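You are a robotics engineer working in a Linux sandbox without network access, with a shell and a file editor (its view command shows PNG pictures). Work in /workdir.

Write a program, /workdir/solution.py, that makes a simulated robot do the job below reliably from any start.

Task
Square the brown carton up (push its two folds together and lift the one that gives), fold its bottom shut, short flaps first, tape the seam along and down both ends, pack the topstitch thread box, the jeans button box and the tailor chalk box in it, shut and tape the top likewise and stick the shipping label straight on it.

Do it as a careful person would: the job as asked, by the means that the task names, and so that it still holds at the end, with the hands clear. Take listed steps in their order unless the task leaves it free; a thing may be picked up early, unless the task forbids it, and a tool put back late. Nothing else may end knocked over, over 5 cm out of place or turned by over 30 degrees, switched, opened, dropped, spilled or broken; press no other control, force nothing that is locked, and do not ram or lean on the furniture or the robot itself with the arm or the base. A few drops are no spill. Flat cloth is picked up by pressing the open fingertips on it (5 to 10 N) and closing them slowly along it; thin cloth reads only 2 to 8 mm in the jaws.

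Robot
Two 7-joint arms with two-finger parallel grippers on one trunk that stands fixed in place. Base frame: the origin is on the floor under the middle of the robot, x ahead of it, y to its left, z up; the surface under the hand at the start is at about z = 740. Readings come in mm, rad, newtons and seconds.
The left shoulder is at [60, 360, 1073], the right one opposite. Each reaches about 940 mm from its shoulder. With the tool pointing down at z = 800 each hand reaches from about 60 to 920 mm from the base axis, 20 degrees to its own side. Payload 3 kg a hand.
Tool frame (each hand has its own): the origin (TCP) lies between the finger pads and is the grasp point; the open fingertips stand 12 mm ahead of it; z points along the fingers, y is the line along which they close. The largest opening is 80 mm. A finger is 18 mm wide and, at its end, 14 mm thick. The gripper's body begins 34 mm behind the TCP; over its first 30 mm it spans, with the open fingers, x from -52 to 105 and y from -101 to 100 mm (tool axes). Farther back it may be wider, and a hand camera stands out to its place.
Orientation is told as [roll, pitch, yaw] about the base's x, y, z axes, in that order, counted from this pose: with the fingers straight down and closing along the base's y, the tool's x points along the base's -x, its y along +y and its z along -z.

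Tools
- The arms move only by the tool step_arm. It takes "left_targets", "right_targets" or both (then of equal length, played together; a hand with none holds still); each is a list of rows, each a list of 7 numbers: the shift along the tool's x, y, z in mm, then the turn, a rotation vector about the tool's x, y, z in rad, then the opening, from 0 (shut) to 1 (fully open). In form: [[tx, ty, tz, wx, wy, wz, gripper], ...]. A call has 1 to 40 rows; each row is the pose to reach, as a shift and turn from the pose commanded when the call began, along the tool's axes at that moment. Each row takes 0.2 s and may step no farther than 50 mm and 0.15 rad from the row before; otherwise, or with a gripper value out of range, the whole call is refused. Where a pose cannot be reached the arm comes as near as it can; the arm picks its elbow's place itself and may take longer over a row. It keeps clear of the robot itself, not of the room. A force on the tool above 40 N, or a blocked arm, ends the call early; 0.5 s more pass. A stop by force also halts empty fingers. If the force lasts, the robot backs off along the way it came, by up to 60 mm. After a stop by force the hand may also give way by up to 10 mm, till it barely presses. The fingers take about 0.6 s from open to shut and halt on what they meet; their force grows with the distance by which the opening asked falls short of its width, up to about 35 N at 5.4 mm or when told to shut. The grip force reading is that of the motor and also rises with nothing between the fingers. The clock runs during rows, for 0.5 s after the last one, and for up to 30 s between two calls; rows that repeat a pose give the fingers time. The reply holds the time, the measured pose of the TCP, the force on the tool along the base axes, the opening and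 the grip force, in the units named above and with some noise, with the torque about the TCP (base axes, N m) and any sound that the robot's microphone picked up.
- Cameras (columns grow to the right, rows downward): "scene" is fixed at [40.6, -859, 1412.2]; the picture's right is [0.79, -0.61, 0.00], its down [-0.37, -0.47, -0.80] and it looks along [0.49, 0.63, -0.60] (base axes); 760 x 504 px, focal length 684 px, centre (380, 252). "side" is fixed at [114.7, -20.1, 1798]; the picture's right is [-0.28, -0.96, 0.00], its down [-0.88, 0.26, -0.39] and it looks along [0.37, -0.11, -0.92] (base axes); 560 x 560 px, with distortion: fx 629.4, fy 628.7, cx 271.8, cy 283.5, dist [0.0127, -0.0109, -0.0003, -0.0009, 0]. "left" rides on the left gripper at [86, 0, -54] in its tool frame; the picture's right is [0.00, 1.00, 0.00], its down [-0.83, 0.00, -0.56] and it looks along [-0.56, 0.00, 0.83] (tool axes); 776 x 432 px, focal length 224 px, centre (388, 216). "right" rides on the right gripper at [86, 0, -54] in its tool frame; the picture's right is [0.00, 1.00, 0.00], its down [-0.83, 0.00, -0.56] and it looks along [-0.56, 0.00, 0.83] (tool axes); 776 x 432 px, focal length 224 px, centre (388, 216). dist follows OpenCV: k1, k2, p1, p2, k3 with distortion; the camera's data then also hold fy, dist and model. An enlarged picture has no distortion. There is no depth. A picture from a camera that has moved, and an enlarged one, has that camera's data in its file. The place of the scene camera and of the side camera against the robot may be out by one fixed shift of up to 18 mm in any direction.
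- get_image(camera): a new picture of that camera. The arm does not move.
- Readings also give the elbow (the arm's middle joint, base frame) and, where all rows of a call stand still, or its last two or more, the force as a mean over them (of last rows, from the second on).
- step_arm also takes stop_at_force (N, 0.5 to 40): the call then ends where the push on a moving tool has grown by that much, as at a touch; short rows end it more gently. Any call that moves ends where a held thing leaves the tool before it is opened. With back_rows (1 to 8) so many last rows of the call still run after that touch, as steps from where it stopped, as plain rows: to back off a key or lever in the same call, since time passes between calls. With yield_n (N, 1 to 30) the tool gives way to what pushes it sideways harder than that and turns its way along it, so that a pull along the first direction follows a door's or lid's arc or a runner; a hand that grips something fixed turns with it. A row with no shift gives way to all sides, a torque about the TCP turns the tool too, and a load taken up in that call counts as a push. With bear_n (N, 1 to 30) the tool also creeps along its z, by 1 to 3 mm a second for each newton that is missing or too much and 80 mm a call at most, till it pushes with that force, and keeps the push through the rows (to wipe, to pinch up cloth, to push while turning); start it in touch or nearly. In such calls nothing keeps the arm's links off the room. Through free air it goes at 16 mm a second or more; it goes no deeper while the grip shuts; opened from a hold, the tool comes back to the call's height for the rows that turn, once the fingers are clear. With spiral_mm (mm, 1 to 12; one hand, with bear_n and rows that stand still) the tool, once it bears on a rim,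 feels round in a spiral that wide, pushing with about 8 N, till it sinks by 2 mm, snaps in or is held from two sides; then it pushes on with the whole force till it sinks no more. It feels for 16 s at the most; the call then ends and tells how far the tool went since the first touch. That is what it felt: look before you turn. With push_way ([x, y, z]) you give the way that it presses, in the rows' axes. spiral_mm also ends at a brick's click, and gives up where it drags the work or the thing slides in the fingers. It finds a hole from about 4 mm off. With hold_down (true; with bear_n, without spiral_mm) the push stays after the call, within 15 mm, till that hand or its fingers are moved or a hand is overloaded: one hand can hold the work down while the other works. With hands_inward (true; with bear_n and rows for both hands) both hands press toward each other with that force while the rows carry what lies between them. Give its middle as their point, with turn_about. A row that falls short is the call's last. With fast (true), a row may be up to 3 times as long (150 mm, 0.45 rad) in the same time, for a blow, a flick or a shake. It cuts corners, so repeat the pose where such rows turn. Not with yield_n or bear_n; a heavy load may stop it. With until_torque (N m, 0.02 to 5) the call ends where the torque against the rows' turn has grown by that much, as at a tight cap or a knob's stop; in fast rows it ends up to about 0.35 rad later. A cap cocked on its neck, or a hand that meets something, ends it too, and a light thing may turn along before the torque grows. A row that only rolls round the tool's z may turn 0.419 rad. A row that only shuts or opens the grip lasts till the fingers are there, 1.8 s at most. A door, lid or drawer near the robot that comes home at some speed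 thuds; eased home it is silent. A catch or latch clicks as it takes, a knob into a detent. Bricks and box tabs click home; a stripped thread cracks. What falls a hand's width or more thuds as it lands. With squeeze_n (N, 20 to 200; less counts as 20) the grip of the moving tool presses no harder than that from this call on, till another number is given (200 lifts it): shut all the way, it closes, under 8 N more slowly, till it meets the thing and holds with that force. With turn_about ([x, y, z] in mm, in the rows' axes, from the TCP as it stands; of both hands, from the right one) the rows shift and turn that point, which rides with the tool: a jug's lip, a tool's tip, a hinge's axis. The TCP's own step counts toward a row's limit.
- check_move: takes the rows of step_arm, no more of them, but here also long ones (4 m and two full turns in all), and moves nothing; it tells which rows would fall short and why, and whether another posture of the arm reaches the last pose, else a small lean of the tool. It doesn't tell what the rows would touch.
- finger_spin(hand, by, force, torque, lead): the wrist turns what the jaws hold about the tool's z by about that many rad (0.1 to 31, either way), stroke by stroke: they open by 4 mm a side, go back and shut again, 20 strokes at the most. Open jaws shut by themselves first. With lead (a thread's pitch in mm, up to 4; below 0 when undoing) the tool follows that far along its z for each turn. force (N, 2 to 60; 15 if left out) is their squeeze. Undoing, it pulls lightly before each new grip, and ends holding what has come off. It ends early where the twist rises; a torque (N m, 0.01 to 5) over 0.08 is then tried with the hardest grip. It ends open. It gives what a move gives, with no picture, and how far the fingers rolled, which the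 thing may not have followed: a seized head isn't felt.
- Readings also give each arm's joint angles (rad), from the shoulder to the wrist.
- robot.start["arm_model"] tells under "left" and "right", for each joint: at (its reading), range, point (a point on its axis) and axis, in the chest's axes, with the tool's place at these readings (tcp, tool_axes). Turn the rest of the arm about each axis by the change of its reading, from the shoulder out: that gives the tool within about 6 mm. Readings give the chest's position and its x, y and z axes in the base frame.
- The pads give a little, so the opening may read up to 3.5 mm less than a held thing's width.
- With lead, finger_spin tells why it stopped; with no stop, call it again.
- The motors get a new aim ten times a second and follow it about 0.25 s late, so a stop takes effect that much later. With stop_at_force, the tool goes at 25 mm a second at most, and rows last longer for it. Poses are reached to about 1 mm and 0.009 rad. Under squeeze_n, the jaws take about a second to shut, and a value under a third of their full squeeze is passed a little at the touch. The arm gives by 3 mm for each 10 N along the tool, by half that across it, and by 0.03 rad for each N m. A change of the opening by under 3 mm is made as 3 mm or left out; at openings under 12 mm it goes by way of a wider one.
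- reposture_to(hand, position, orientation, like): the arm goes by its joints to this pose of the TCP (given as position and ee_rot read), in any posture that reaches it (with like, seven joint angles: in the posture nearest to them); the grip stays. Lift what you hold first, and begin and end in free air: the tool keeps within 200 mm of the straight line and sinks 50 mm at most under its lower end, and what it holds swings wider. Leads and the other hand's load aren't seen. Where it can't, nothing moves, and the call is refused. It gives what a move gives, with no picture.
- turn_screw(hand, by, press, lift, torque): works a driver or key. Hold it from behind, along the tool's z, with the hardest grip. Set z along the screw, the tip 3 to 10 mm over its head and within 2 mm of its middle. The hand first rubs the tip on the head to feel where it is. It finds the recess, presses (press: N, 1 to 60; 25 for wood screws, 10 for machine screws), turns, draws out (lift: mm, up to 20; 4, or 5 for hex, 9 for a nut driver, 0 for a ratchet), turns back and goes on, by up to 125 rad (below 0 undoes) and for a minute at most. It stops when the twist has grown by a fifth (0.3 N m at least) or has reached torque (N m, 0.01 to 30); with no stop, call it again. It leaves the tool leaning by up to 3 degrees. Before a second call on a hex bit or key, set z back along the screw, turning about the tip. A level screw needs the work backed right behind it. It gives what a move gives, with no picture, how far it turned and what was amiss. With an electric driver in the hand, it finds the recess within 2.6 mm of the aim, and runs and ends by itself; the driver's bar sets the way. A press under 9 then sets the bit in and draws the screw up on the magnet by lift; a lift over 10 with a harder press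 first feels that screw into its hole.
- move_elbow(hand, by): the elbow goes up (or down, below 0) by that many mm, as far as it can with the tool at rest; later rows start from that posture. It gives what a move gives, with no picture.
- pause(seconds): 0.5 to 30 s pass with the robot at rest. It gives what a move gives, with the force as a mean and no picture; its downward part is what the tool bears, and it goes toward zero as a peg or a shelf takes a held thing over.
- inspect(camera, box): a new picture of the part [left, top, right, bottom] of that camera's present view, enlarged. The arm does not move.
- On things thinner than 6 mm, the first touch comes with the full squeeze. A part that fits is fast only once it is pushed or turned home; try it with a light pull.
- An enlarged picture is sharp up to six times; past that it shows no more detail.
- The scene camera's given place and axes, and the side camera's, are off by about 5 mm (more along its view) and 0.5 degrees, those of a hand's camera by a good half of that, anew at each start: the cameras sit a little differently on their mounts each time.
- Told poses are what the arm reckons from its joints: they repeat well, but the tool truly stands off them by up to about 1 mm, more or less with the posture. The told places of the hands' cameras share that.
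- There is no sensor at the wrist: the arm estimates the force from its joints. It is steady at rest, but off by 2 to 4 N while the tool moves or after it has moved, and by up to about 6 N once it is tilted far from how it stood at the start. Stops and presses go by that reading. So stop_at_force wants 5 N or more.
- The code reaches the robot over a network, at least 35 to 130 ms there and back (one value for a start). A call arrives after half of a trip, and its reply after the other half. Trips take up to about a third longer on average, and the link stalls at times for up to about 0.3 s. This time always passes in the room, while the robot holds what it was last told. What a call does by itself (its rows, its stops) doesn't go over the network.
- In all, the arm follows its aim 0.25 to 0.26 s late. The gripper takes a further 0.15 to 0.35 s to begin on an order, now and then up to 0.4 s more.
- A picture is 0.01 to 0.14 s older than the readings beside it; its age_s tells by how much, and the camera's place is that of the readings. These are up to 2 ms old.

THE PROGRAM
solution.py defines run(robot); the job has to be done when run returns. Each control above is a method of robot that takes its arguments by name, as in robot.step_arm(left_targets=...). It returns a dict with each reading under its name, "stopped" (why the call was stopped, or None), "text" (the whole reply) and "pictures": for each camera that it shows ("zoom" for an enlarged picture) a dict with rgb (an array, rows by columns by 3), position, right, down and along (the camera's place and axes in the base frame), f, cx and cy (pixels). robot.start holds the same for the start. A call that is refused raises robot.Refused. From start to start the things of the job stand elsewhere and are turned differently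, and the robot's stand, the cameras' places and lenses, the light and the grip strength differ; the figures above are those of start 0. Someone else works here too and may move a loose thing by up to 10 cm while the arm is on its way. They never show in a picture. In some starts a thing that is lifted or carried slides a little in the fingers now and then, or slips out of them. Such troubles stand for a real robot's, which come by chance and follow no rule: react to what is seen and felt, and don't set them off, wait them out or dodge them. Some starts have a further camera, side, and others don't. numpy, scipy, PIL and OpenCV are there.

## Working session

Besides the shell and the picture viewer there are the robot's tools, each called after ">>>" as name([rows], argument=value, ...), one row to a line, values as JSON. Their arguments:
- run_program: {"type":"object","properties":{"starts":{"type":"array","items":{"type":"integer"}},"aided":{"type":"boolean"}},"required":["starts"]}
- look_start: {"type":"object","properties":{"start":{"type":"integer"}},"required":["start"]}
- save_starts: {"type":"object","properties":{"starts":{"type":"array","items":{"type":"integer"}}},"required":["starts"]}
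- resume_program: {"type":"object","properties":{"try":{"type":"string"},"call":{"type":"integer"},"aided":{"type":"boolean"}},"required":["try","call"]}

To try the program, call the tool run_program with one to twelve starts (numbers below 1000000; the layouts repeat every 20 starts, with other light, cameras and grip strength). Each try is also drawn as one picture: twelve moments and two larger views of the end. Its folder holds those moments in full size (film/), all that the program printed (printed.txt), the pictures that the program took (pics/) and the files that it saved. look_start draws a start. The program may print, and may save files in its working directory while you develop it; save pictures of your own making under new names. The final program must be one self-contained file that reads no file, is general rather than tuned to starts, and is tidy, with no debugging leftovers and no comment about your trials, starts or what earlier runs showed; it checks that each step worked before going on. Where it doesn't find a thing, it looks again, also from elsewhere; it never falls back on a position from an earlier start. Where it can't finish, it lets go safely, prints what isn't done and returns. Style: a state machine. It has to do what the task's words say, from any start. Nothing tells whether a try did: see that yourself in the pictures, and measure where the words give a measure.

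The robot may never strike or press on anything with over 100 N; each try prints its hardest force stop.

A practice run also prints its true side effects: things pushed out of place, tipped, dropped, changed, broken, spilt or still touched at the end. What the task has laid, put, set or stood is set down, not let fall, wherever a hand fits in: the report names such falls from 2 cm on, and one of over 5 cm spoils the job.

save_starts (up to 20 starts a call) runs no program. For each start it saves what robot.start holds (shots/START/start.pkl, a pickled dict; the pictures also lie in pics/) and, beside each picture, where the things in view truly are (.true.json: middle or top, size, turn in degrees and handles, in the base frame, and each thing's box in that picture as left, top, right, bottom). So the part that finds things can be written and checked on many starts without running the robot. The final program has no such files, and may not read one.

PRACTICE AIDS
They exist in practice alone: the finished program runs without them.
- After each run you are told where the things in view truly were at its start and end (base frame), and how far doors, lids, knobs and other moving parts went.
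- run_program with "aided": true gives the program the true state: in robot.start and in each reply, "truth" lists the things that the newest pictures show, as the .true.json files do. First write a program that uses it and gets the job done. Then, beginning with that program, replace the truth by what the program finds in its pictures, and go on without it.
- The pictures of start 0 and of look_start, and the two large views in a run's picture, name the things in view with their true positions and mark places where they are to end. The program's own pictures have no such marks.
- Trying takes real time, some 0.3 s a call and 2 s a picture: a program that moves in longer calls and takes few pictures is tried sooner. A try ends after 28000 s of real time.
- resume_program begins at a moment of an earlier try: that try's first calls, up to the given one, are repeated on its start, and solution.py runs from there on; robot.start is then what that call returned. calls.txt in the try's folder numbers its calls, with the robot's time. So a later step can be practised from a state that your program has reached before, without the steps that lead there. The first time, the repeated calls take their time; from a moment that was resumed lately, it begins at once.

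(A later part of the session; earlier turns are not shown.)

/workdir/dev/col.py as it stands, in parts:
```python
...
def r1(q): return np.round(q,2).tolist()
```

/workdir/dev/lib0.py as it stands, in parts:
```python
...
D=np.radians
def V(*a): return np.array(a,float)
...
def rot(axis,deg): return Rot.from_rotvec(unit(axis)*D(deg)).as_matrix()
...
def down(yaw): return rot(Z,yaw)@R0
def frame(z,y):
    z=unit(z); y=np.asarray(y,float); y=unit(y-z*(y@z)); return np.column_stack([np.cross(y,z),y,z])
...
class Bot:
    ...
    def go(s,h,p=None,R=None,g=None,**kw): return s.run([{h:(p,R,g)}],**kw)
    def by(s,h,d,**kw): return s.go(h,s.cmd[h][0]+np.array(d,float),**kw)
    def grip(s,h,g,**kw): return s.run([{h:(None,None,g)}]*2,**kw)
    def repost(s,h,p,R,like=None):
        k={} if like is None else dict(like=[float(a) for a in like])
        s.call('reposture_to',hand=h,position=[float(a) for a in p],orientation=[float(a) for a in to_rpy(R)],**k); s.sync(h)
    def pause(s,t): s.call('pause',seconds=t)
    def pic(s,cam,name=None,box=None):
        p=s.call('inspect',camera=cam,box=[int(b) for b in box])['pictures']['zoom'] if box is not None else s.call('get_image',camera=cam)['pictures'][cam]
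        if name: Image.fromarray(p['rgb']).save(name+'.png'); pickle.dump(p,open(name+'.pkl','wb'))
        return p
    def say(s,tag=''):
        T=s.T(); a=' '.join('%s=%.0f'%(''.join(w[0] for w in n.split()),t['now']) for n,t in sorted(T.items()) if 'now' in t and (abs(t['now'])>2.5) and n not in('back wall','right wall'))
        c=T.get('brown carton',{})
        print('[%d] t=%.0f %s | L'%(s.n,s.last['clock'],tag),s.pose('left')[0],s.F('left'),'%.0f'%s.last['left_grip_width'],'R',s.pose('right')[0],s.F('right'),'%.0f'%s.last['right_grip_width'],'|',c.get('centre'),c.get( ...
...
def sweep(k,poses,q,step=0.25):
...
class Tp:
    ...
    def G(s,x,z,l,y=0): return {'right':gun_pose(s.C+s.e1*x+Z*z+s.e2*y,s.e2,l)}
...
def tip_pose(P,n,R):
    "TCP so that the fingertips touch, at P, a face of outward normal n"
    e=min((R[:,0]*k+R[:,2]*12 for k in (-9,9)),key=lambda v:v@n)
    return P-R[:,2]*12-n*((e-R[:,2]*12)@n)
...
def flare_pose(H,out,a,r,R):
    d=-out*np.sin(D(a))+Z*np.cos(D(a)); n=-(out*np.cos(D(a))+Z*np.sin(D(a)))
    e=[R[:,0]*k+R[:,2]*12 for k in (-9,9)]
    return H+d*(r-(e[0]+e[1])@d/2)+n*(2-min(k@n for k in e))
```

```bash
cd /workdir; cat >> dev/lib0.py <<'E'
def clamp(M,yaw,roll,half,tilt=12):
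    e2=rot(Z,yaw)@Y; w={}
    for h,s in (('left',1),('right',-1)):
        R=rot(e2,roll)@frame(-s*e2,np.cross(-s*e2,-Z))@rot(Y,tilt*np.cos(D(roll)))
        w[h]=(tip_pose(M+s*e2*half,s*e2,R),R,1)
    return w
def quarter(M0,M1,y0,y1,r0,du,dw,half,gap=14):
    out=[clamp(M0*V(1,1,0)+Z*(740+dw+gap),y0,r0,half)]
    for a in np.linspace(0,1,7)[1:]:
        M=M0+(M1-M0)*a; M[2]=740+gap+du*np.sin(D(90*a))+dw*np.cos(D(90*a)); out.append(clamp(M,y0+(y1-y0)*a,r0+90*a,half))
    return out
E
cat > dev/e26.py <<'E'
def run(robot):
    b=Bot(robot); t=Tp(b,V(477,-259,919)); C,e1,e2=t.C,t.e1,t.e2
    b.run([{'left':(b.cmd['left'][0]+Z*40,),**t.G(-165,40,30)}],v=15); b.run([{'left':(b.cmd['left'][0]+Z*80+e2*120,),**t.G(-60,80,10,-150)}],v=30)
    c=V(469,-651,769); a=rot(Z,10)@X; n=np.cross(Z,a); g=c-48*a-15.5*n
    b.go('right',g+Z*250,down(10),v=30,w=0.08); b.go('right',g+Z*15); b.go('right',g-Z*5,stop_at_force=6,v=5); b.grip('right',0.55); b.by('right',Z*200)
    like={'left':[1.0,0.5,-0.1,2.1,2.66,0.8,-2.85],'right':[-0.2,0.46,0,2.2,0.8,1.3,-2.7]}; S={'left':1,'right':-1}
    H=78.75-5.5; M0=C-e1*50-Z*30; w=clamp(M0+Z*90,20,0,130)
    for h in S: b.repost(h,*w[h][:2],like[h]); print(b.last[h+'_joint angles'])
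    b.run([clamp(M0,20,0,100)],v=25); b.run([clamp(M0,20,0,H)],v=5); b.say('clamp')
    M1=V(505,-280,740+163); b.run(quarter(M0,M1,20,5,0,163,149,H),v=14,w=0.07); b.say('q1'); b.pic('scene','s1')
    b.run([clamp(M1-Z*1,5,90,H)],v=5); b.say('down'); b.run([clamp(M1,5,90,95)],v=6); M2=M1-rot(Z,5)@X*83
    b.run([clamp(M2,5,90,95)],v=20); b.say('shift'); b.run([clamp(M2,5,90,H)],v=5); b.say('clamp'); b.pic('scene','s2')
    M3=V(525,-285,740+113); b.run(quarter(M2,M3,5,-5,90,113,163,H),v=14,w=0.07); b.say('q2'); b.pic('scene','s3')
    b.run([clamp(M3-Z*1,-5,180,H)],v=5); b.say('down'); b.run([clamp(M3,-5,180,100)],v=6); b.say('free'); print(b.last['left_joint angles'],b.last['right_joint angles'])
    b.run([clamp(M3+Z*170,-5,180,170)]); b.pic('scene','s4'); b.say('up')
    e1=rot(Z,-5)@X; e2=np.cross(Z,e1)
    T=b.T(); print(T['brown carton'],T.get('back wall')); C=(np.array(T['brown carton']['centre'])+T['back wall']['centre'])/2; C[2]=842
    Rs={'left':rot(e1,-25)@down(-95),'right':rot(e1,25)@down(85)}
    def st(a,up=0): return {h:(flare_pose(C+e2*S[h]*77,e2*S[h],a,58,Rs[h])+Z*up,Rs[h],1) for h in Rs}
    b.run([{h:(st(0,130)[h][0]+e2*S[h]*90,Rs[h]@rot(Z,180+S[h]*r)) for h in S} for r in (0,60,120,180)],w=0.14); print(b.last['left_joint angles'],b.last['right_joint angles'])
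    b.run([st(12,60),st(12)],v=15); b.say('in'); a=12
    for m in (-30,-75): b.run([st(x) for x in np.linspace(a,m,5)],v=6); b.pause(0.6); b.say('to %d'%m); a=m
    b.pic('scene','s5'); b.run([st(x) for x in np.linspace(a,-20,5)]+[st(-20,80)],v=12); b.say('back'); b.pic('scene','s6')
E
python3 - <<'E'
exec(open('/workdir/dev/col.py').read())
S={'left':1,'right':-1}; e1=rot(Z,-5)@X; e2=np.cross(Z,e1); Rs={'left':rot(e1,-25)@down(-95),'right':rot(e1,25)@down(85)}
for h,q in (('left',[0.7,0.66,0.09,1.9,1.75,0.65,0.69]),('right',[-0.24,0.36,-0.16,2.44,1.1,1.14,0.35])):
    for sg in (1,-1):
        ok,m,Q=sweep(K[h],[(V(475,-280,1040)+e2*S[h]*160,Rs[h]@rot(Z,180+sg*S[h]*r)) for r in (0,60,120,180)],np.array(q)); print(h,sg,ok,m,r1(Q[-1]))
E
```

```text
left 1 True (np.float64(0.25), np.int64(7)) [1.2, 0.22, -0.44, 1.97, 0.62, 0.78, -1.28]
left -1 False (np.float64(0.0), np.int64(7)) [1.96, 1.13, -1.66, 1.9, 1.56, 1.53, 2.08]
right 1 True (np.float64(0.48), np.int64(4)) [0.17, -0.36, -0.5, 2.51, 0.29, 1.07, -1.94]
right -1 False (np.float64(0.0), np.int64(2)) [-2.19, -1.73, 1.03, 2.36, 1.48, 2.51, 2.08]
```

```bash
cd /workdir; ls; ls dev; cat dev/lib0.py
```

```text
__pycache__
dev
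pics
runs
shots
solution.py
start0
v
col.py
e1.py
e10.py
e11.py
e12.py
e13.py
e14.py
e15.py
e16.py
e17.py
e18.py
e19.py
e2.py
e20.py
e21.py
e22.py
e23.py
e24.py
e25.py
e26.py
e3.py
e4.py
e5.py
e6.py
e7.py
e8.py
e9.py
flap.py
gunf.py
ik1.py
ik2.py
ik3.py
ik4.py
ik5.py
lay.py
lib0.py
mk
mont
import numpy as np, cv2, pickle, time
from scipy.spatial.transform import Rotation as Rot
from PIL import Image
np.set_printoptions(precision=1, suppress=True, linewidth=160)
R0=np.diag([-1.,1,-1]); Z=np.array([0,0,1.]); X=np.array([1.,0,0]); Y=np.array([0,1.,0])
D=np.radians
def V(*a): return np.array(a,float)
def unit(v): v=np.asarray(v,float); return v/np.linalg.norm(v)
def rot(axis,deg): return Rot.from_rotvec(unit(axis)*D(deg)).as_matrix()
def rpy(r): return Rot.from_euler('xyz',r).as_matrix()@R0
def to_rpy(R): return Rot.from_matrix(R@R0).as_euler('xyz')
def down(yaw): return rot(Z,yaw)@R0
def frame(z,y):
    z=unit(z); y=np.asarray(y,float); y=unit(y-z*(y@z)); return np.column_stack([np.cross(y,z),y,z])
def rlog(R): return Rot.from_matrix(R).as_rotvec()
def rexp(w): return Rot.from_rotvec(w).as_matrix()
class Abort(Exception): pass
class Bot:
    def __init__(s,robot):
        s.r=robot; s.last=robot.start; s.n=0; s.cmd={}; s.g={}
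        for h in ('left','right'):
            s.sync(h); w=s.last[h+'_grip_width']; s.g[h]=0. if (s.last[h+'_gripper_force']>10 or w<2) else w/80
    def sync(s,h): s.cmd[h]=s.pose(h)
    def pose(s,h): return np.array(s.last[h+'_position']),rpy(s.last[h+'_ee_rot'])
    def F(s,h): return np.array(s.last.get(h+'_mean force',s.last[h+'_ft_force']))
    def call(s,name,**k):
        r=getattr(s.r,name)(**k); s.n+=1
        if 'left_position' in r: s.last=r
        if 'truth' in r: s.tr=r['truth']
        return r
    def T(s):
        return {t['name'].replace('brown carton ',''):t for t in getattr(s,'tr',s.r.start.get('truth',[]))}
    def path(s,ways,v=40,w=0.12):
        "ways: list of {hand:(p,R,g)}; None keeps"
        hs=sorted({h for x in ways for h in x}); cur={h:(*s.cmd[h],s.g[h]) for h in hs}; out=[]
        for x in ways:
            nx={}
            for h in hs:
                t=tuple(x.get(h,()))+(None,)*3
                nx[h]=tuple(cur[h][i] if t[i] is None else t[i] for i in range(3))
            n=max(max(np.linalg.norm(np.array(nx[h][0])-cur[h][0])/v,np.linalg.norm(rlog(cur[h][1].T@nx[h][1]))/w) for h in hs)
            n=max(1,int(np.ceil(n-1e-6)))
            for i in range(1,n+1):
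                a=i/n
                out.append({h:(cur[h][0]+a*(np.array(nx[h][0],float)-cur[h][0]),cur[h][1]@rexp(a*rlog(cur[h][1].T@nx[h][1])),nx[h][2]) for h in hs})
            cur={h:(np.array(nx[h][0],float),nx[h][1],nx[h][2]) for h in hs}
        return out
    def rows(s,pts):
        k={}
        for h in pts[0]:
            p0,Rc=s.cmd[h]
            k[h+'_targets']=[[*map(float,Rc.T@(q[h][0]-p0)),*map(float,rlog(Rc.T@q[h][1])),float(q[h][2])] for q in pts]
        return k
    def run(s,ways,v=40,w=0.12,**kw):
        pts=s.path(ways,v,w)
        while pts:
            n=1
            while n<min(40,len(pts)) and all(np.linalg.norm(rlog(s.cmd[h][1].T@pts[n][h][1]))<2.6 for h in pts[0]): n+=1
            c,pts=pts[:n],pts[n:]
            r=s.call('step_arm',**s.rows(c),**kw)
            for h in c[0]: s.cmd[h]=c[-1][h][:2]; s.g[h]=c[-1][h][2]
            ex=[l for l in r['text'].split('\n') if not l.startswith(('left_','right_','chest','clock','stops so','left joints','right joints'))]
            short='out of reach' in r['text']
            if ex: print('  [%d]'%s.n,[l[:150] for l in ex])
            if (short or (r['stopped'] and not ({'stop_at_force','bear_n'}&set(kw)))) and getattr(s,'strict',True): s.say('ABORT'); print(s.last['left_joint angles'],s.last['right_joint angles']); s.pic('scene','abort'); raise Abort()
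            if r['stopped'] or short or 'bear_n' in kw or 'yield_n' in kw:
                for h in c[0]: s.sync(h)
                if r['stopped'] or short: return r['stopped'] or 'short'
            for h in c[0]:
                e=np.linalg.norm(s.pose(h)[0]-s.cmd[h][0]); ea=np.linalg.norm(rlog(s.pose(h)[1].T@s.cmd[h][1]))
                if e>12 or ea>0.1: print('  [%d] %s off by %.0f mm %.2f rad'%(s.n,h,e,ea))
        return None
    def go(s,h,p=None,R=None,g=None,**kw): return s.run([{h:(p,R,g)}],**kw)
    def by(s,h,d,**kw): return s.go(h,s.cmd[h][0]+np.array(d,float),**kw)
    def grip(s,h,g,**kw): return s.run([{h:(None,None,g)}]*2,**kw)
    def repost(s,h,p,R,like=None):
        k={} if like is None else dict(like=[float(a) for a in like])
        s.call('reposture_to',hand=h,position=[float(a) for a in p],orientation=[float(a) for a in to_rpy(R)],**k); s.sync(h)
    def pause(s,t): s.call('pause',seconds=t)
    def pic(s,cam,name=None,box=None):
        p=s.call('inspect',camera=cam,box=[int(b) for b in box])['pictures']['zoom'] if box is not None else s.call('get_image',camera=cam)['pictures'][cam]
        if name: Image.fromarray(p['rgb']).save(name+'.png'); pickle.dump(p,open(name+'.pkl','wb'))
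        return p
    def say(s,tag=''):
        T=s.T(); a=' '.join('%s=%.0f'%(''.join(w[0] for w in n.split()),t['now']) for n,t in sorted(T.items()) if 'now' in t and (abs(t['now'])>2.5) and n not in('back wall','right wall'))
        c=T.get('brown carton',{})
        print('[%d] t=%.0f %s | L'%(s.n,s.last['clock'],tag),s.pose('left')[0],s.F('left'),'%.0f'%s.last['left_grip_width'],'R',s.pose('right')[0],s.F('right'),'%.0f'%s.last['right_grip_width'],'|',c.get('centre'),c.get('yaw'),c.get('tilt'),a)
def proj(c,P):
    d=np.asarray(P,float)-c['position']; z=d@c['along']
    return np.stack([c['cx']+c['f']*(d@c['right'])/z,c['cy']+c.get('fy',c['f'])*(d@c['down'])/z],-1)
def ray(c,u,v): return np.array(c['along'])+np.array(c['right'])*(u-c['cx'])/c['f']+np.array(c['down'])*(v-c['cy'])/c.get('fy',c['f'])
def onz(c,u,v,z): d=ray(c,u,v); p=np.array(c['position']); return p+d*(z-p[2])/d[2]
CAM=V(86,0,-54); CAMDIR=V(-0.5625,0,0.8268)
def look_pose(target,dirn,dist,right):
    "tool pose whose camera looks along dirn at target"
    a=unit(dirn); y=np.asarray(right,float); y=unit(y-a*(y@a))
    Cw=np.column_stack([np.cross(y,a),y,a]); Ct=np.column_stack([np.cross(Y,CAMDIR),Y,CAMDIR])
    R=Cw@Ct.T; return np.array(target)-a*dist-R@CAM,R
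def box_at(c,P,half):
    u,v=proj(c,P); z=(np.array(P)-c['position'])@c['along']; r=half*c['f']/z; H,W=c['rgb'].shape[:2]
    return [max(0,u-r*W/H),max(0,v-r),min(W,u+r*W/H),min(H,v+r)]
# ---- kinematics
class Kin:
    def __init__(s,start,h):
        m=start['arm_model'][h]; s.at=np.array(m['at']); s.ax=np.array([unit(a) for a in m['axis']]); c=np.array(start['chest position'])
        s.pt=np.array(m['point'])+c; s.tcp=np.array(m['tcp'])+c; s.R=Rot.from_matrix(np.array(m['tool_axes']).T).as_matrix(); s.lo,s.hi=np.array(m['range']).T
        s.K=[np.array([[0,-a[2],a[1]],[a[2],0,-a[0]],[-a[1],a[0],0]]) for a in s.ax]; s.K2=[k@k for k in s.K]
    def fk(s,q):
        R=np.eye(3); t=np.zeros(3); A=[];P=[]
        for i in range(7):
            A.append(R@s.ax[i]); P.append(R@s.pt[i]+t); d=q[i]-s.at[i]
            Ri=np.eye(3)+np.sin(d)*s.K[i]+(1-np.cos(d))*s.K2[i]; t=t+R@(s.pt[i]-Ri@s.pt[i]); R=R@Ri
        return R@s.tcp+t,R@s.R,np.array(A),np.array(P)
    def margin(s,q): return np.minimum(q-s.lo,s.hi-q)
    def ik(s,p,R,q,n=60,null=0.3):
        q=np.array(q,float)
        for it in range(n):
            pc,Rc,A,P=s.fk(q); e=np.r_[(p-pc)/300,rlog(R@Rc.T)]
            J=np.vstack([np.cross(A,pc-P).T/300,A.T]); Ji=J.T@np.linalg.inv(J@J.T+1e-3*np.eye(6))
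            g=np.exp(-(q-s.lo)/0.3)-np.exp(-(s.hi-q)/0.3)
            dq=Ji@e+(null if it<n-5 else 0)*(np.eye(7)-Ji@J)@g
            q=np.clip(q+dq*min(1,0.4/(np.abs(dq).max()+1e-9)),s.lo,s.hi)
            if np.abs(dq).max()<2e-3 and np.linalg.norm(e)<2e-3: break
        return q,np.linalg.norm(e)<6e-3
    def all(s,p,R,n=20):
        rg=np.random.default_rng(0); out=[]
        for i in range(n):
            q,ok=s.ik(p,R,rg.uniform(s.lo,s.hi)*0.6+0.4*s.at,100)
            if ok and all(np.abs(q-o).max()>0.4 for o in out): out.append(q)
        return sorted(out,key=lambda q:-s.margin(q).min())
def sweep(k,poses,q,step=0.25):
    "follow poses by IK; returns ok, least margin, joint, list of q"
    p0,Ra=k.fk(q)[:2]; Q=[]; ok=True; m=(9,0)
    for p,R in poses:
        n=int(max(np.linalg.norm(p-p0)/80,np.linalg.norm(rlog(Ra.T@R))/step))+1
        for a in np.arange(1,n+1)/n:
            q,o=k.ik(p0+a*(p-p0),Ra@rexp(a*rlog(Ra.T@R)),q,30); ok&=o; g=k.margin(q); m=min(m,(round(g.min(),2),g.argmin()+1))
        Q.append(q); p0,Ra=p,R
    return ok,m,Q
def flap_pose(H,out,a,r,R,w=40):
    "TCP so that the inner fingertip lies on the outer face of a flap (hinge H) folded by a"
    d=-out*np.sin(D(a))+Z*np.cos(D(a)); n=out*np.cos(D(a))+Z*np.sin(D(a))
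    y=R[:,1]*-np.sign(R[:,1]@out); e=[y*k+R[:,2]*12 for k in (w,w+14)]
    return H+d*(r-(e[0]+e[1])@d/2)+n*(2-min(k@n for k in e))
def gun_pose(roller,axis,lean,ga=-48):
    "tool pose; axis = tool z; lean>0: handle leans toward travel direction"
    zg=-unit(axis); a0=-Z; n0=np.cross(zg,a0); t=-n0
    a=-(Z*np.cos(D(lean))+t*np.sin(D(lean))); n=np.cross(zg,a)
    return roller+a*(ga-139)+n*(33.5),frame(axis,n)
def gs(b,t):
    G=b.T().get('red tape gun',{}); p,R=b.pose('right'); s=''
    if G: s=(R.T@(np.array(G['centre'])-p),R.T@(np.array(G['handles'][0])-p))
    print('[%d]'%b.n,t,'roller',p+R@V(-187,-33.5,0),'F',b.F('right'),b.last['right_ft_torque'],b.last['right_grip_width'],*s)
def long_pose(H,out,a,r,R):
    d=-out*np.sin(D(a))+Z*np.cos(D(a)); n=out*np.cos(D(a))+Z*np.sin(D(a))
    e=[R[:,0]*k+R[:,2]*12 for k in (-9,9)]
    return H+d*(r-(e[0]+e[1])@d/2)+n*(2-min(k@n for k in e))
class Tp:
    def __init__(s,b,C,yaw=20): s.b=b; s.C=C; s.e1=rot(Z,yaw)@X; s.e2=np.cross(Z,s.e1)
    def G(s,x,z,l,y=0): return {'right':gun_pose(s.C+s.e1*x+Z*z+s.e2*y,s.e2,l)}
    def loc(s,v): return V(v@s.e1,v@s.e2,v[2])
    def roller(s,cmd=False): p,R=s.b.cmd['right'] if cmd else s.b.pose('right'); return s.loc(p+R@V(-187,-33.5,0)-s.C)
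    def rep(s,t):
        b=s.b; b.pause(0.6); T=b.T(); c=T.get('brown carton',{})
        G=T.get('red tape gun'); tr=''
        if G:
            ax=b.pose('right')[1][:,2]; d=np.array(G['centre'])-G['handles'][0]; d=unit(d-ax*(d@ax)); a=rot(ax,10.8)@d; n=np.cross(-ax,a)
            tr=s.loc(np.array(G['centre'])+139*a-49*n-s.C)
        print('[%d]'%b.n,t,'roller',s.roller(),'true',tr,'F',s.loc(b.F('right'))-getattr(s,'F0',0),'w %.1f'%b.last['right_grip_width'],'L',s.loc(b.F('left')),c.get('centre'),[T.get(n+' flap',{}).get('now') for n in('back bottom','front bottom')])
def tip_pose(P,n,R):
    "TCP so that the fingertips touch, at P, a face of outward normal n"
    e=min((R[:,0]*k+R[:,2]*12 for k in (-9,9)),key=lambda v:v@n)
    return P-R[:,2]*12-n*((e-R[:,2]*12)@n)
def turn_ways(M0,M1,yaw0,yaw1,sense,lift,tilt=28,half=78.75,n=12):
    out=[]
    for a in np.linspace(0,1,n+1):
        e1=rot(Z,yaw0+(yaw1-yaw0)*a)@X; e2=np.cross(Z,e1); M=M0+(M1-M0)*a+Z*lift*min(1,3*a,3*(1-a)); w={}
        for h,s in (('left',1),('right',-1)):
            Rb=frame(-s*e2,np.cross(-s*e2,-Z))
            R=rot(e2,sense*180*a)@Rb@rot(Y,tilt*np.cos(np.pi*a))
            w[h]=(tip_pose(M+s*e2*half,s*e2,R),R)
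        out.append(w)
    return out
def flare_pose(H,out,a,r,R):
    d=-out*np.sin(D(a))+Z*np.cos(D(a)); n=-(out*np.cos(D(a))+Z*np.sin(D(a)))
    e=[R[:,0]*k+R[:,2]*12 for k in (-9,9)]
    return H+d*(r-(e[0]+e[1])@d/2)+n*(2-min(k@n for k in e))
def clamp(M,yaw,roll,half,tilt=12):
    e2=rot(Z,yaw)@Y; w={}
    for h,s in (('left',1),('right',-1)):
        R=rot(e2,roll)@frame(-s*e2,np.cross(-s*e2,-Z))@rot(Y,tilt*np.cos(D(roll)))
        w[h]=(tip_pose(M+s*e2*half,s*e2,R),R,1)
    return w
def quarter(M0,M1,y0,y1,r0,du,dw,half,gap=14):
    out=[clamp(M0*V(1,1,0)+Z*(740+dw+gap),y0,r0,half)]
    for a in np.linspace(0,1,7)[1:]:
        M=M0+(M1-M0)*a; M[2]=740+gap+du*np.sin(D(90*a))+dw*np.cos(D(90*a)); out.append(clamp(M,y0+(y1-y0)*a,r0+90*a,half))
    return out
```

```bash
cd /workdir; cat dev/e26.py; cat dev/mk; cat dev/mont; ls runs | tail -20
```

```text
def run(robot):
    b=Bot(robot); t=Tp(b,V(477,-259,919)); C,e1,e2=t.C,t.e1,t.e2
    b.run([{'left':(b.cmd['left'][0]+Z*40,),**t.G(-165,40,30)}],v=15); b.run([{'left':(b.cmd['left'][0]+Z*80+e2*120,),**t.G(-60,80,10,-150)}],v=30)
    c=V(469,-651,769); a=rot(Z,10)@X; n=np.cross(Z,a); g=c-48*a-15.5*n
    b.go('right',g+Z*250,down(10),v=30,w=0.08); b.go('right',g+Z*15); b.go('right',g-Z*5,stop_at_force=6,v=5); b.grip('right',0.55); b.by('right',Z*200)
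    like={'left':[1.0,0.5,-0.1,2.1,2.66,0.8,-2.85],'right':[-0.2,0.46,0,2.2,0.8,1.3,-2.7]}; S={'left':1,'right':-1}
    H=78.75-5.5; M0=C-e1*50-Z*30; w=clamp(M0+Z*90,20,0,130)
    for h in S: b.repost(h,*w[h][:2],like[h]); print(b.last[h+'_joint angles'])
    b.run([clamp(M0,20,0,100)],v=25); b.run([clamp(M0,20,0,H)],v=5); b.say('clamp')
    M1=V(505,-280,740+163); b.run(quarter(M0,M1,20,5,0,163,149,H),v=14,w=0.07); b.say('q1'); b.pic('scene','s1')
    b.run([clamp(M1-Z*1,5,90,H)],v=5); b.say('down'); b.run([clamp(M1,5,90,95)],v=6); M2=M1-rot(Z,5)@X*83
    b.run([clamp(M2,5,90,95)],v=20); b.say('shift'); b.run([clamp(M2,5,90,H)],v=5); b.say('clamp'); b.pic('scene','s2')
    M3=V(525,-285,740+113); b.run(quarter(M2,M3,5,-5,90,113,163,H),v=14,w=0.07); b.say('q2'); b.pic('scene','s3')
    b.run([clamp(M3-Z*1,-5,180,H)],v=5); b.say('down'); b.run([clamp(M3,-5,180,100)],v=6); b.say('free'); print(b.last['left_joint angles'],b.last['right_joint angles'])
    b.run([clamp(M3+Z*170,-5,180,170)]); b.pic('scene','s4'); b.say('up')
    e1=rot(Z,-5)@X; e2=np.cross(Z,e1)
    T=b.T(); print(T['brown carton'],T.get('back wall')); C=(np.array(T['brown carton']['centre'])+T['back wall']['centre'])/2; C[2]=842
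    Rs={'left':rot(e1,-25)@down(-95),'right':rot(e1,25)@down(85)}
    def st(a,up=0): return {h:(flare_pose(C+e2*S[h]*77,e2*S[h],a,58,Rs[h])+Z*up,Rs[h],1) for h in Rs}
    b.run([{h:(st(0,130)[h][0]+e2*S[h]*90,Rs[h]@rot(Z,180+S[h]*r)) for h in S} for r in (0,60,120,180)],w=0.14); print(b.last['left_joint angles'],b.last['right_joint angles'])
    b.run([st(12,60),st(12)],v=15); b.say('in'); a=12
    for m in (-30,-75): b.run([st(x) for x in np.linspace(a,m,5)],v=6); b.pause(0.6); b.say('to %d'%m); a=m
    b.pic('scene','s5'); b.run([st(x) for x in np.linspace(a,-20,5)]+[st(-20,80)],v=12); b.say('back'); b.pic('scene','s6')
#!/bin/bash
# mk exp.py [lib] -> solution.py
cd /workdir; (cat dev/${2:-lib0.py} dev/$1; printf '\n_run=run\ndef run(robot):\n    try: _run(robot)\n    except Abort: print("aborted")\n') > solution.py; python3 -m py_compile solution.py
#!/usr/bin/env python3
import sys,cv2,numpy as np,glob,os
# mont [-c cols] [-w width] [-r rundir] patterns...
a=sys.argv[1:]; cols=2; W=760; d=sorted(glob.glob('/workdir/runs/*'))[-1]; out='/workdir/v/a.png'
while a and a[0] in('-c','-w','-r','-o'):
    if a[0]=='-c': cols=int(a[1])
    if a[0]=='-w': W=int(a[1])
    if a[0]=='-o': out='/workdir/v/'+a[1]+'.png'
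    if a[0]=='-r': d=sorted(glob.glob('/workdir/runs/'+a[1]+'*'))[-1]
    a=a[2:]
fs=[f for p in a for f in sorted(glob.glob(os.path.join(d,p if p.endswith('.png') else p+'.png')))]
ims=[]
for f in fs:
    im=cv2.imread(f); im=cv2.resize(im,(W,int(im.shape[0]*W/im.shape[1])),interpolation=cv2.INTER_AREA)
    cv2.putText(im,os.path.basename(f)[:-4],(4,16),0,0.55,(0,255,0),2); ims.append(im)
H=max(i.shape[0] for i in ims); ims=[np.vstack([i,np.zeros((H-i.shape[0],W,3),'uint8')]) for i in ims]
while len(ims)%cols: ims.append(ims[0]*0)
cv2.imwrite(out,np.vstack([np.hstack(ims[i:i+cols]) for i in range(0,len(ims),cols)])); print(d,len(fs))
021_start7
022_start7
023_start7
024_start7
025_start7
026_start7
027_start7
028_start7
029_start7
030_start7
031_start7
032_start7
033_start7
034_start7
035_start7
036_start7
037_start7
038_start7
039_start7
040_start7
```

```bash
cd /workdir; dev/mk e26.py
```

```text
(no output)
```

>>> resume_program(try="035_start7", call=224, aided=true)

```text
start 7: the program ran to its end; ended at 471 s after 34 calls; force stops 0; side effects: none; picture: runs/041_start7/film.png
truly, at the start (base frame, mm): brown carton middle [485.0, -200.0, 742.0], turned -90.0 degrees; topstitch thread box middle [515.0, 164.0, 757.0], turned 78.0 degrees; brown carton inside top [440.0, -200.0, 818.0], turned -90.0 degrees; jeans button box middle [348.0, -5.0, 755.0], turned -48.0 degrees; tailor chalk box middle [327.0, 236.0, 752.0], turned 91.0 degrees; shipping label middle [595.0, 80.0, 815.0], turned -90.0 degrees; label feeder middle [621.0, 80.0, 777.0], turned -90.0 degrees; brown carton back top flap middle [574.0, -350.0, 751.0], turned to 0.0 degrees (shut 90.0, open 0.0); brown carton front top flap middle [574.0, -200.0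, 742.0], turned to 0.0 degrees (shut 90.0, open 0.0); brown carton left top flap middle [570.0, -165.0, 748.0], turned to 0.0 degrees (shut 90.0, open 0.0); brown carton back wall middle [485.0, -350.0, 751.0], turned to 178.0 degrees (shut 90.0, open 0.0); carton leaflet middle [814.0, -250.0, 873.0], turned -90.0 degrees; brown carton right top flap middle [570.0, -385.0, 744.0], turned to -0.0 degrees (shut 90.0, open 0.0); brown carton left wall middle [485.0, -165.0, 748.0], turned to 2.0 degrees (shut 90.0, open 0.0); brown carton right wall middle [485.0, -385.0, 744.0], turned to 2.0 degrees (shut 90.0, open 0.0); brown carton back bottom flap middle [396.0, -350.0, 751.0], turned to 0.0 degrees (shut 90.0, open 0.0)
truly, at the end (base frame, mm): brown carton middle [472.0, -358.0, 792.0], turned 175.0 degrees; topstitch thread box middle [515.0, 164.0, 757.0], turned 78.0 degrees; brown carton inside top [479.0, -281.0, 748.0], turned 175.0 degrees; jeans button box middle [348.0, -5.0, 755.0], turned -48.0 degrees; tailor chalk box middle [327.0, 236.0, 752.0], turned 91.0 degrees; shipping label middle [595.0, 88.0, 815.0], turned -93.0 degrees; brown carton back top flap middle [481.0, -180.0, 873.0], turned to -38.6 degrees (shut 90.0, open 0.0); brown carton front top flap middle [469.0, -382.0, 873.0], turned to -39.2 degrees (shut 90.0, open 0.0); brown carton left top flap middle [587.0, -291.0, 877.0], turned to 0.0 degrees (shut 90.0, open 0.0); brown carton right top flap middle [364.0, -271.0, 877.0], turned to 0.0 degrees (shut 90.0, open 0.0); brown carton back wall middle [479.0, -204.0, 792.0], turned to 92.4 degrees (shut 90.0, open 0.0); brown carton left wall middle [587.0, -291.0, 792.0], turned to 87.6 degrees (shut 90.0, open 0.0); brown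 carton right wall middle [364.0, -271.0, 792.0], turned to 87.6 degrees (shut 90.0, open 0.0); brown carton front bottom flap middle [475.0, -319.0, 742.0], turned to 90.5 degrees (shut 90.0, open 0.0); brown carton back bottom flap middle [476.0, -242.0, 742.0], turned to 90.4 degrees (shut 90.0, open 0.0); brown carton left bottom flap middle [549.0, -289.0, 751.0], turned to 97.6 degrees (shut 90.0, open 0.0)
truly, parts that move: brown carton back top flap turns from 90 (shut) to 0 (open) degrees: 0 at the start, -73.8 to 6.8 on the way, -38.6 at the end; brown carton front top flap turns from 90 (shut) to 0 (open) degrees: 0 at the start, -74.8 to 6.4 on the way, -39.2 at the end; brown carton left top flap turns from 90 (shut) to 0 (open) degrees: 0 at the start, 0 to 0 on the way, 0 at the end; brown carton back wall turns from 90 (shut) to 0 (open) degrees: 178 at the start, 92.4 to 178 on the way, 92.4 at the end; brown carton right top flap turns from 90 (shut) to 0 (open) degrees: -0 at the start, -0 to -0 on the way, 0 at the end; brown carton left wall turns from 90 (shut) to 0 (open) degrees: 2 at the start, 2 to 87.6 on the way, 87.6 at the end; brown carton right wall turns from 90 (shut) to 0 (open) degrees: 2 at the start, 2 to 87.6 on the way, 87.6 at the end; brown carton back bottom flap turns from 90 (shut) to 0 (open) degrees: 0 at the start, 0 to 90.5 on the way, 90.4 at the end
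8.8 -191.8  904.7] [-3.2 10.9  7.8] 78 R [ 513.8 -372.8  905.5] [  3.1 -13.1   9.9] 80 | [490.0, -360.0, 858.0] 95.0 89 bbf=90 fbf=90 lbf=99 lw=88 rbf=98
[16] t=435 shift | L [ 413.1 -181.5  903. ] [-0.9  1.3 -0.8] 79 R [ 431.5 -393.9  902.8] [ 0.1  2.5 -2.1] 80 | [490.0, -357.0, 853.0] 95.0 88 bbf=90 fbf=90 lbf=99 lw=88 rbf=98
[17] t=436 clamp | L [ 414.8 -196.3  902.8] [-9.3 18.2  5. ] 79 R [ 430.2 -377.4  904.2] [  1.6 -10.9   2.4] 80 | [489.0, -356.0, 855.0] 95.0 88 bbf=90 fbf=90 lbf=99 lw=88 rbf=98
[19] t=442 q2 | L [ 531.8 -195.8  868.5] [-5.5 10.  -0.4] 80 R [ 518.2 -376.5  870.1] [ 3.8 -6.6 -2.4] 80 | [471.0, -358.0, 806.0] 174.0 90 bbf=90 btf=6 fbf=90 ftf=6 lbf=98 lw=88 rbf=96
[21] t=444 down | L [ 531.5 -196.5  855.1] [-7.  10.   4.8] 80 R [ 518.8 -376.1  856.6] [ 3.8 -5.4  3.3] 80 | [471.0, -358.0, 792.0] 174.0 90 bbf=90 btf=7 fbf=90 ftf=6 lbf=98 lw=88 rbf=96
[22] t=446 free | L [ 534.6 -172.   855.6] [-2.4  3.8 -0.9] 79 R [ 514.9 -398.7  855.3] [ 0.7  2.1 -3.5] 80 | [471.0, -357.0, 792.0] 174.0 90 bbf=90 fbf=90 lbf=98 lw=88 rbf=96
[0.532, 0.77, 0.145, 1.784, 1.888, 1.016, 0.532] [-0.389, 0.552, -0.11, 2.185, 1.152, 1.571, 0.354]
[24] t=447 up | L [ 541.1 -102.7 1024.6] [-0.8  0.8 -1.3] 79 R [ 508.8 -468.  1025.5] [ 0.2  1.4 -2.5] 80 | [471.0, -357.0, 792.0] 174.0 90 bbf=90 fbf=90 lbf=98 lw=88
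{'name': 'brown carton', 'centre': [471.0, -357.0, 792.0], 'size': [220.0, 101.0, 4.0], 'yaw': 174.0, 'tilt': 90, 'foot_top_z': [742.0, 843.0]} {'name': 'brown carton back wall', 'centre': [481.0, -204.0, 792.0], 'moves': 'turns', 'axis': [0.0, 0.0, -1.0], 'pivot': [371.0, -195.0, 792.0], 'now': 92.4, 'shut_open': [90.0, 0.0]}
[0.552, 0.204, 0.244, 1.983, 0.431, 0.721, -1.171] [0.047, -0.339, -0.393, 2.501, 0.337, 1.086, -1.981]
[27] t=458 in | L [ 481.1 -220.2  907.7] [-0.4  1.4  2.6] 79 R [ 470.4 -341.4  907.2] [-0.4  1.3 -0.6] 80 | [471.0, -357.0, 792.0] 174.0 90 bbf=90 fbf=90 lbf=98 lw=88 rbf=96
[29] t=462 to -30 | L [ 484.5 -181.8  910.4] [-2.  -4.2  2.3] 79 R [ 467.4 -380.3  909.6] [1.2 7.7 1. ] 80 | [472.0, -358.0, 792.0] 175.0 90 bbf=90 btf=-28 fbf=90 ftf=-28 lbf=98 lw=88 rbf=96
[31] t=466 to -75 | L [ 488.5 -145.8  877.6] [ 0.7 -1.9  2.6] 79 R [ 464.9 -415.9  876.7] [1.1 4.5 2.3] 80 | [472.0, -358.0, 792.0] 175.0 90 bbf=90 btf=-74 fbf=90 ftf=-75 lbf=98 lw=88 rbf=96
[33] t=470 back | L [ 484.8 -189.6  991.2] [ 0.   1.2 -0.3] 79 R [ 467.7 -371.9  991.5] [ 0.   0.3 -2. ] 80 | [472.0, -358.0, 792.0] 175.0 90 bbf=90 btf=-39 fbf=90 ftf=-39 lbf=98 lw=88
```

```bash
cd /workdir; dev/mont -c 3 -w 500 's?'; tail -3 runs/041_start7/calls.txt
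```

```text
/workdir/runs/041_start7 6
256 466.3 s get_image
257 470.4 s step_arm
258 470.5 s get_image
```

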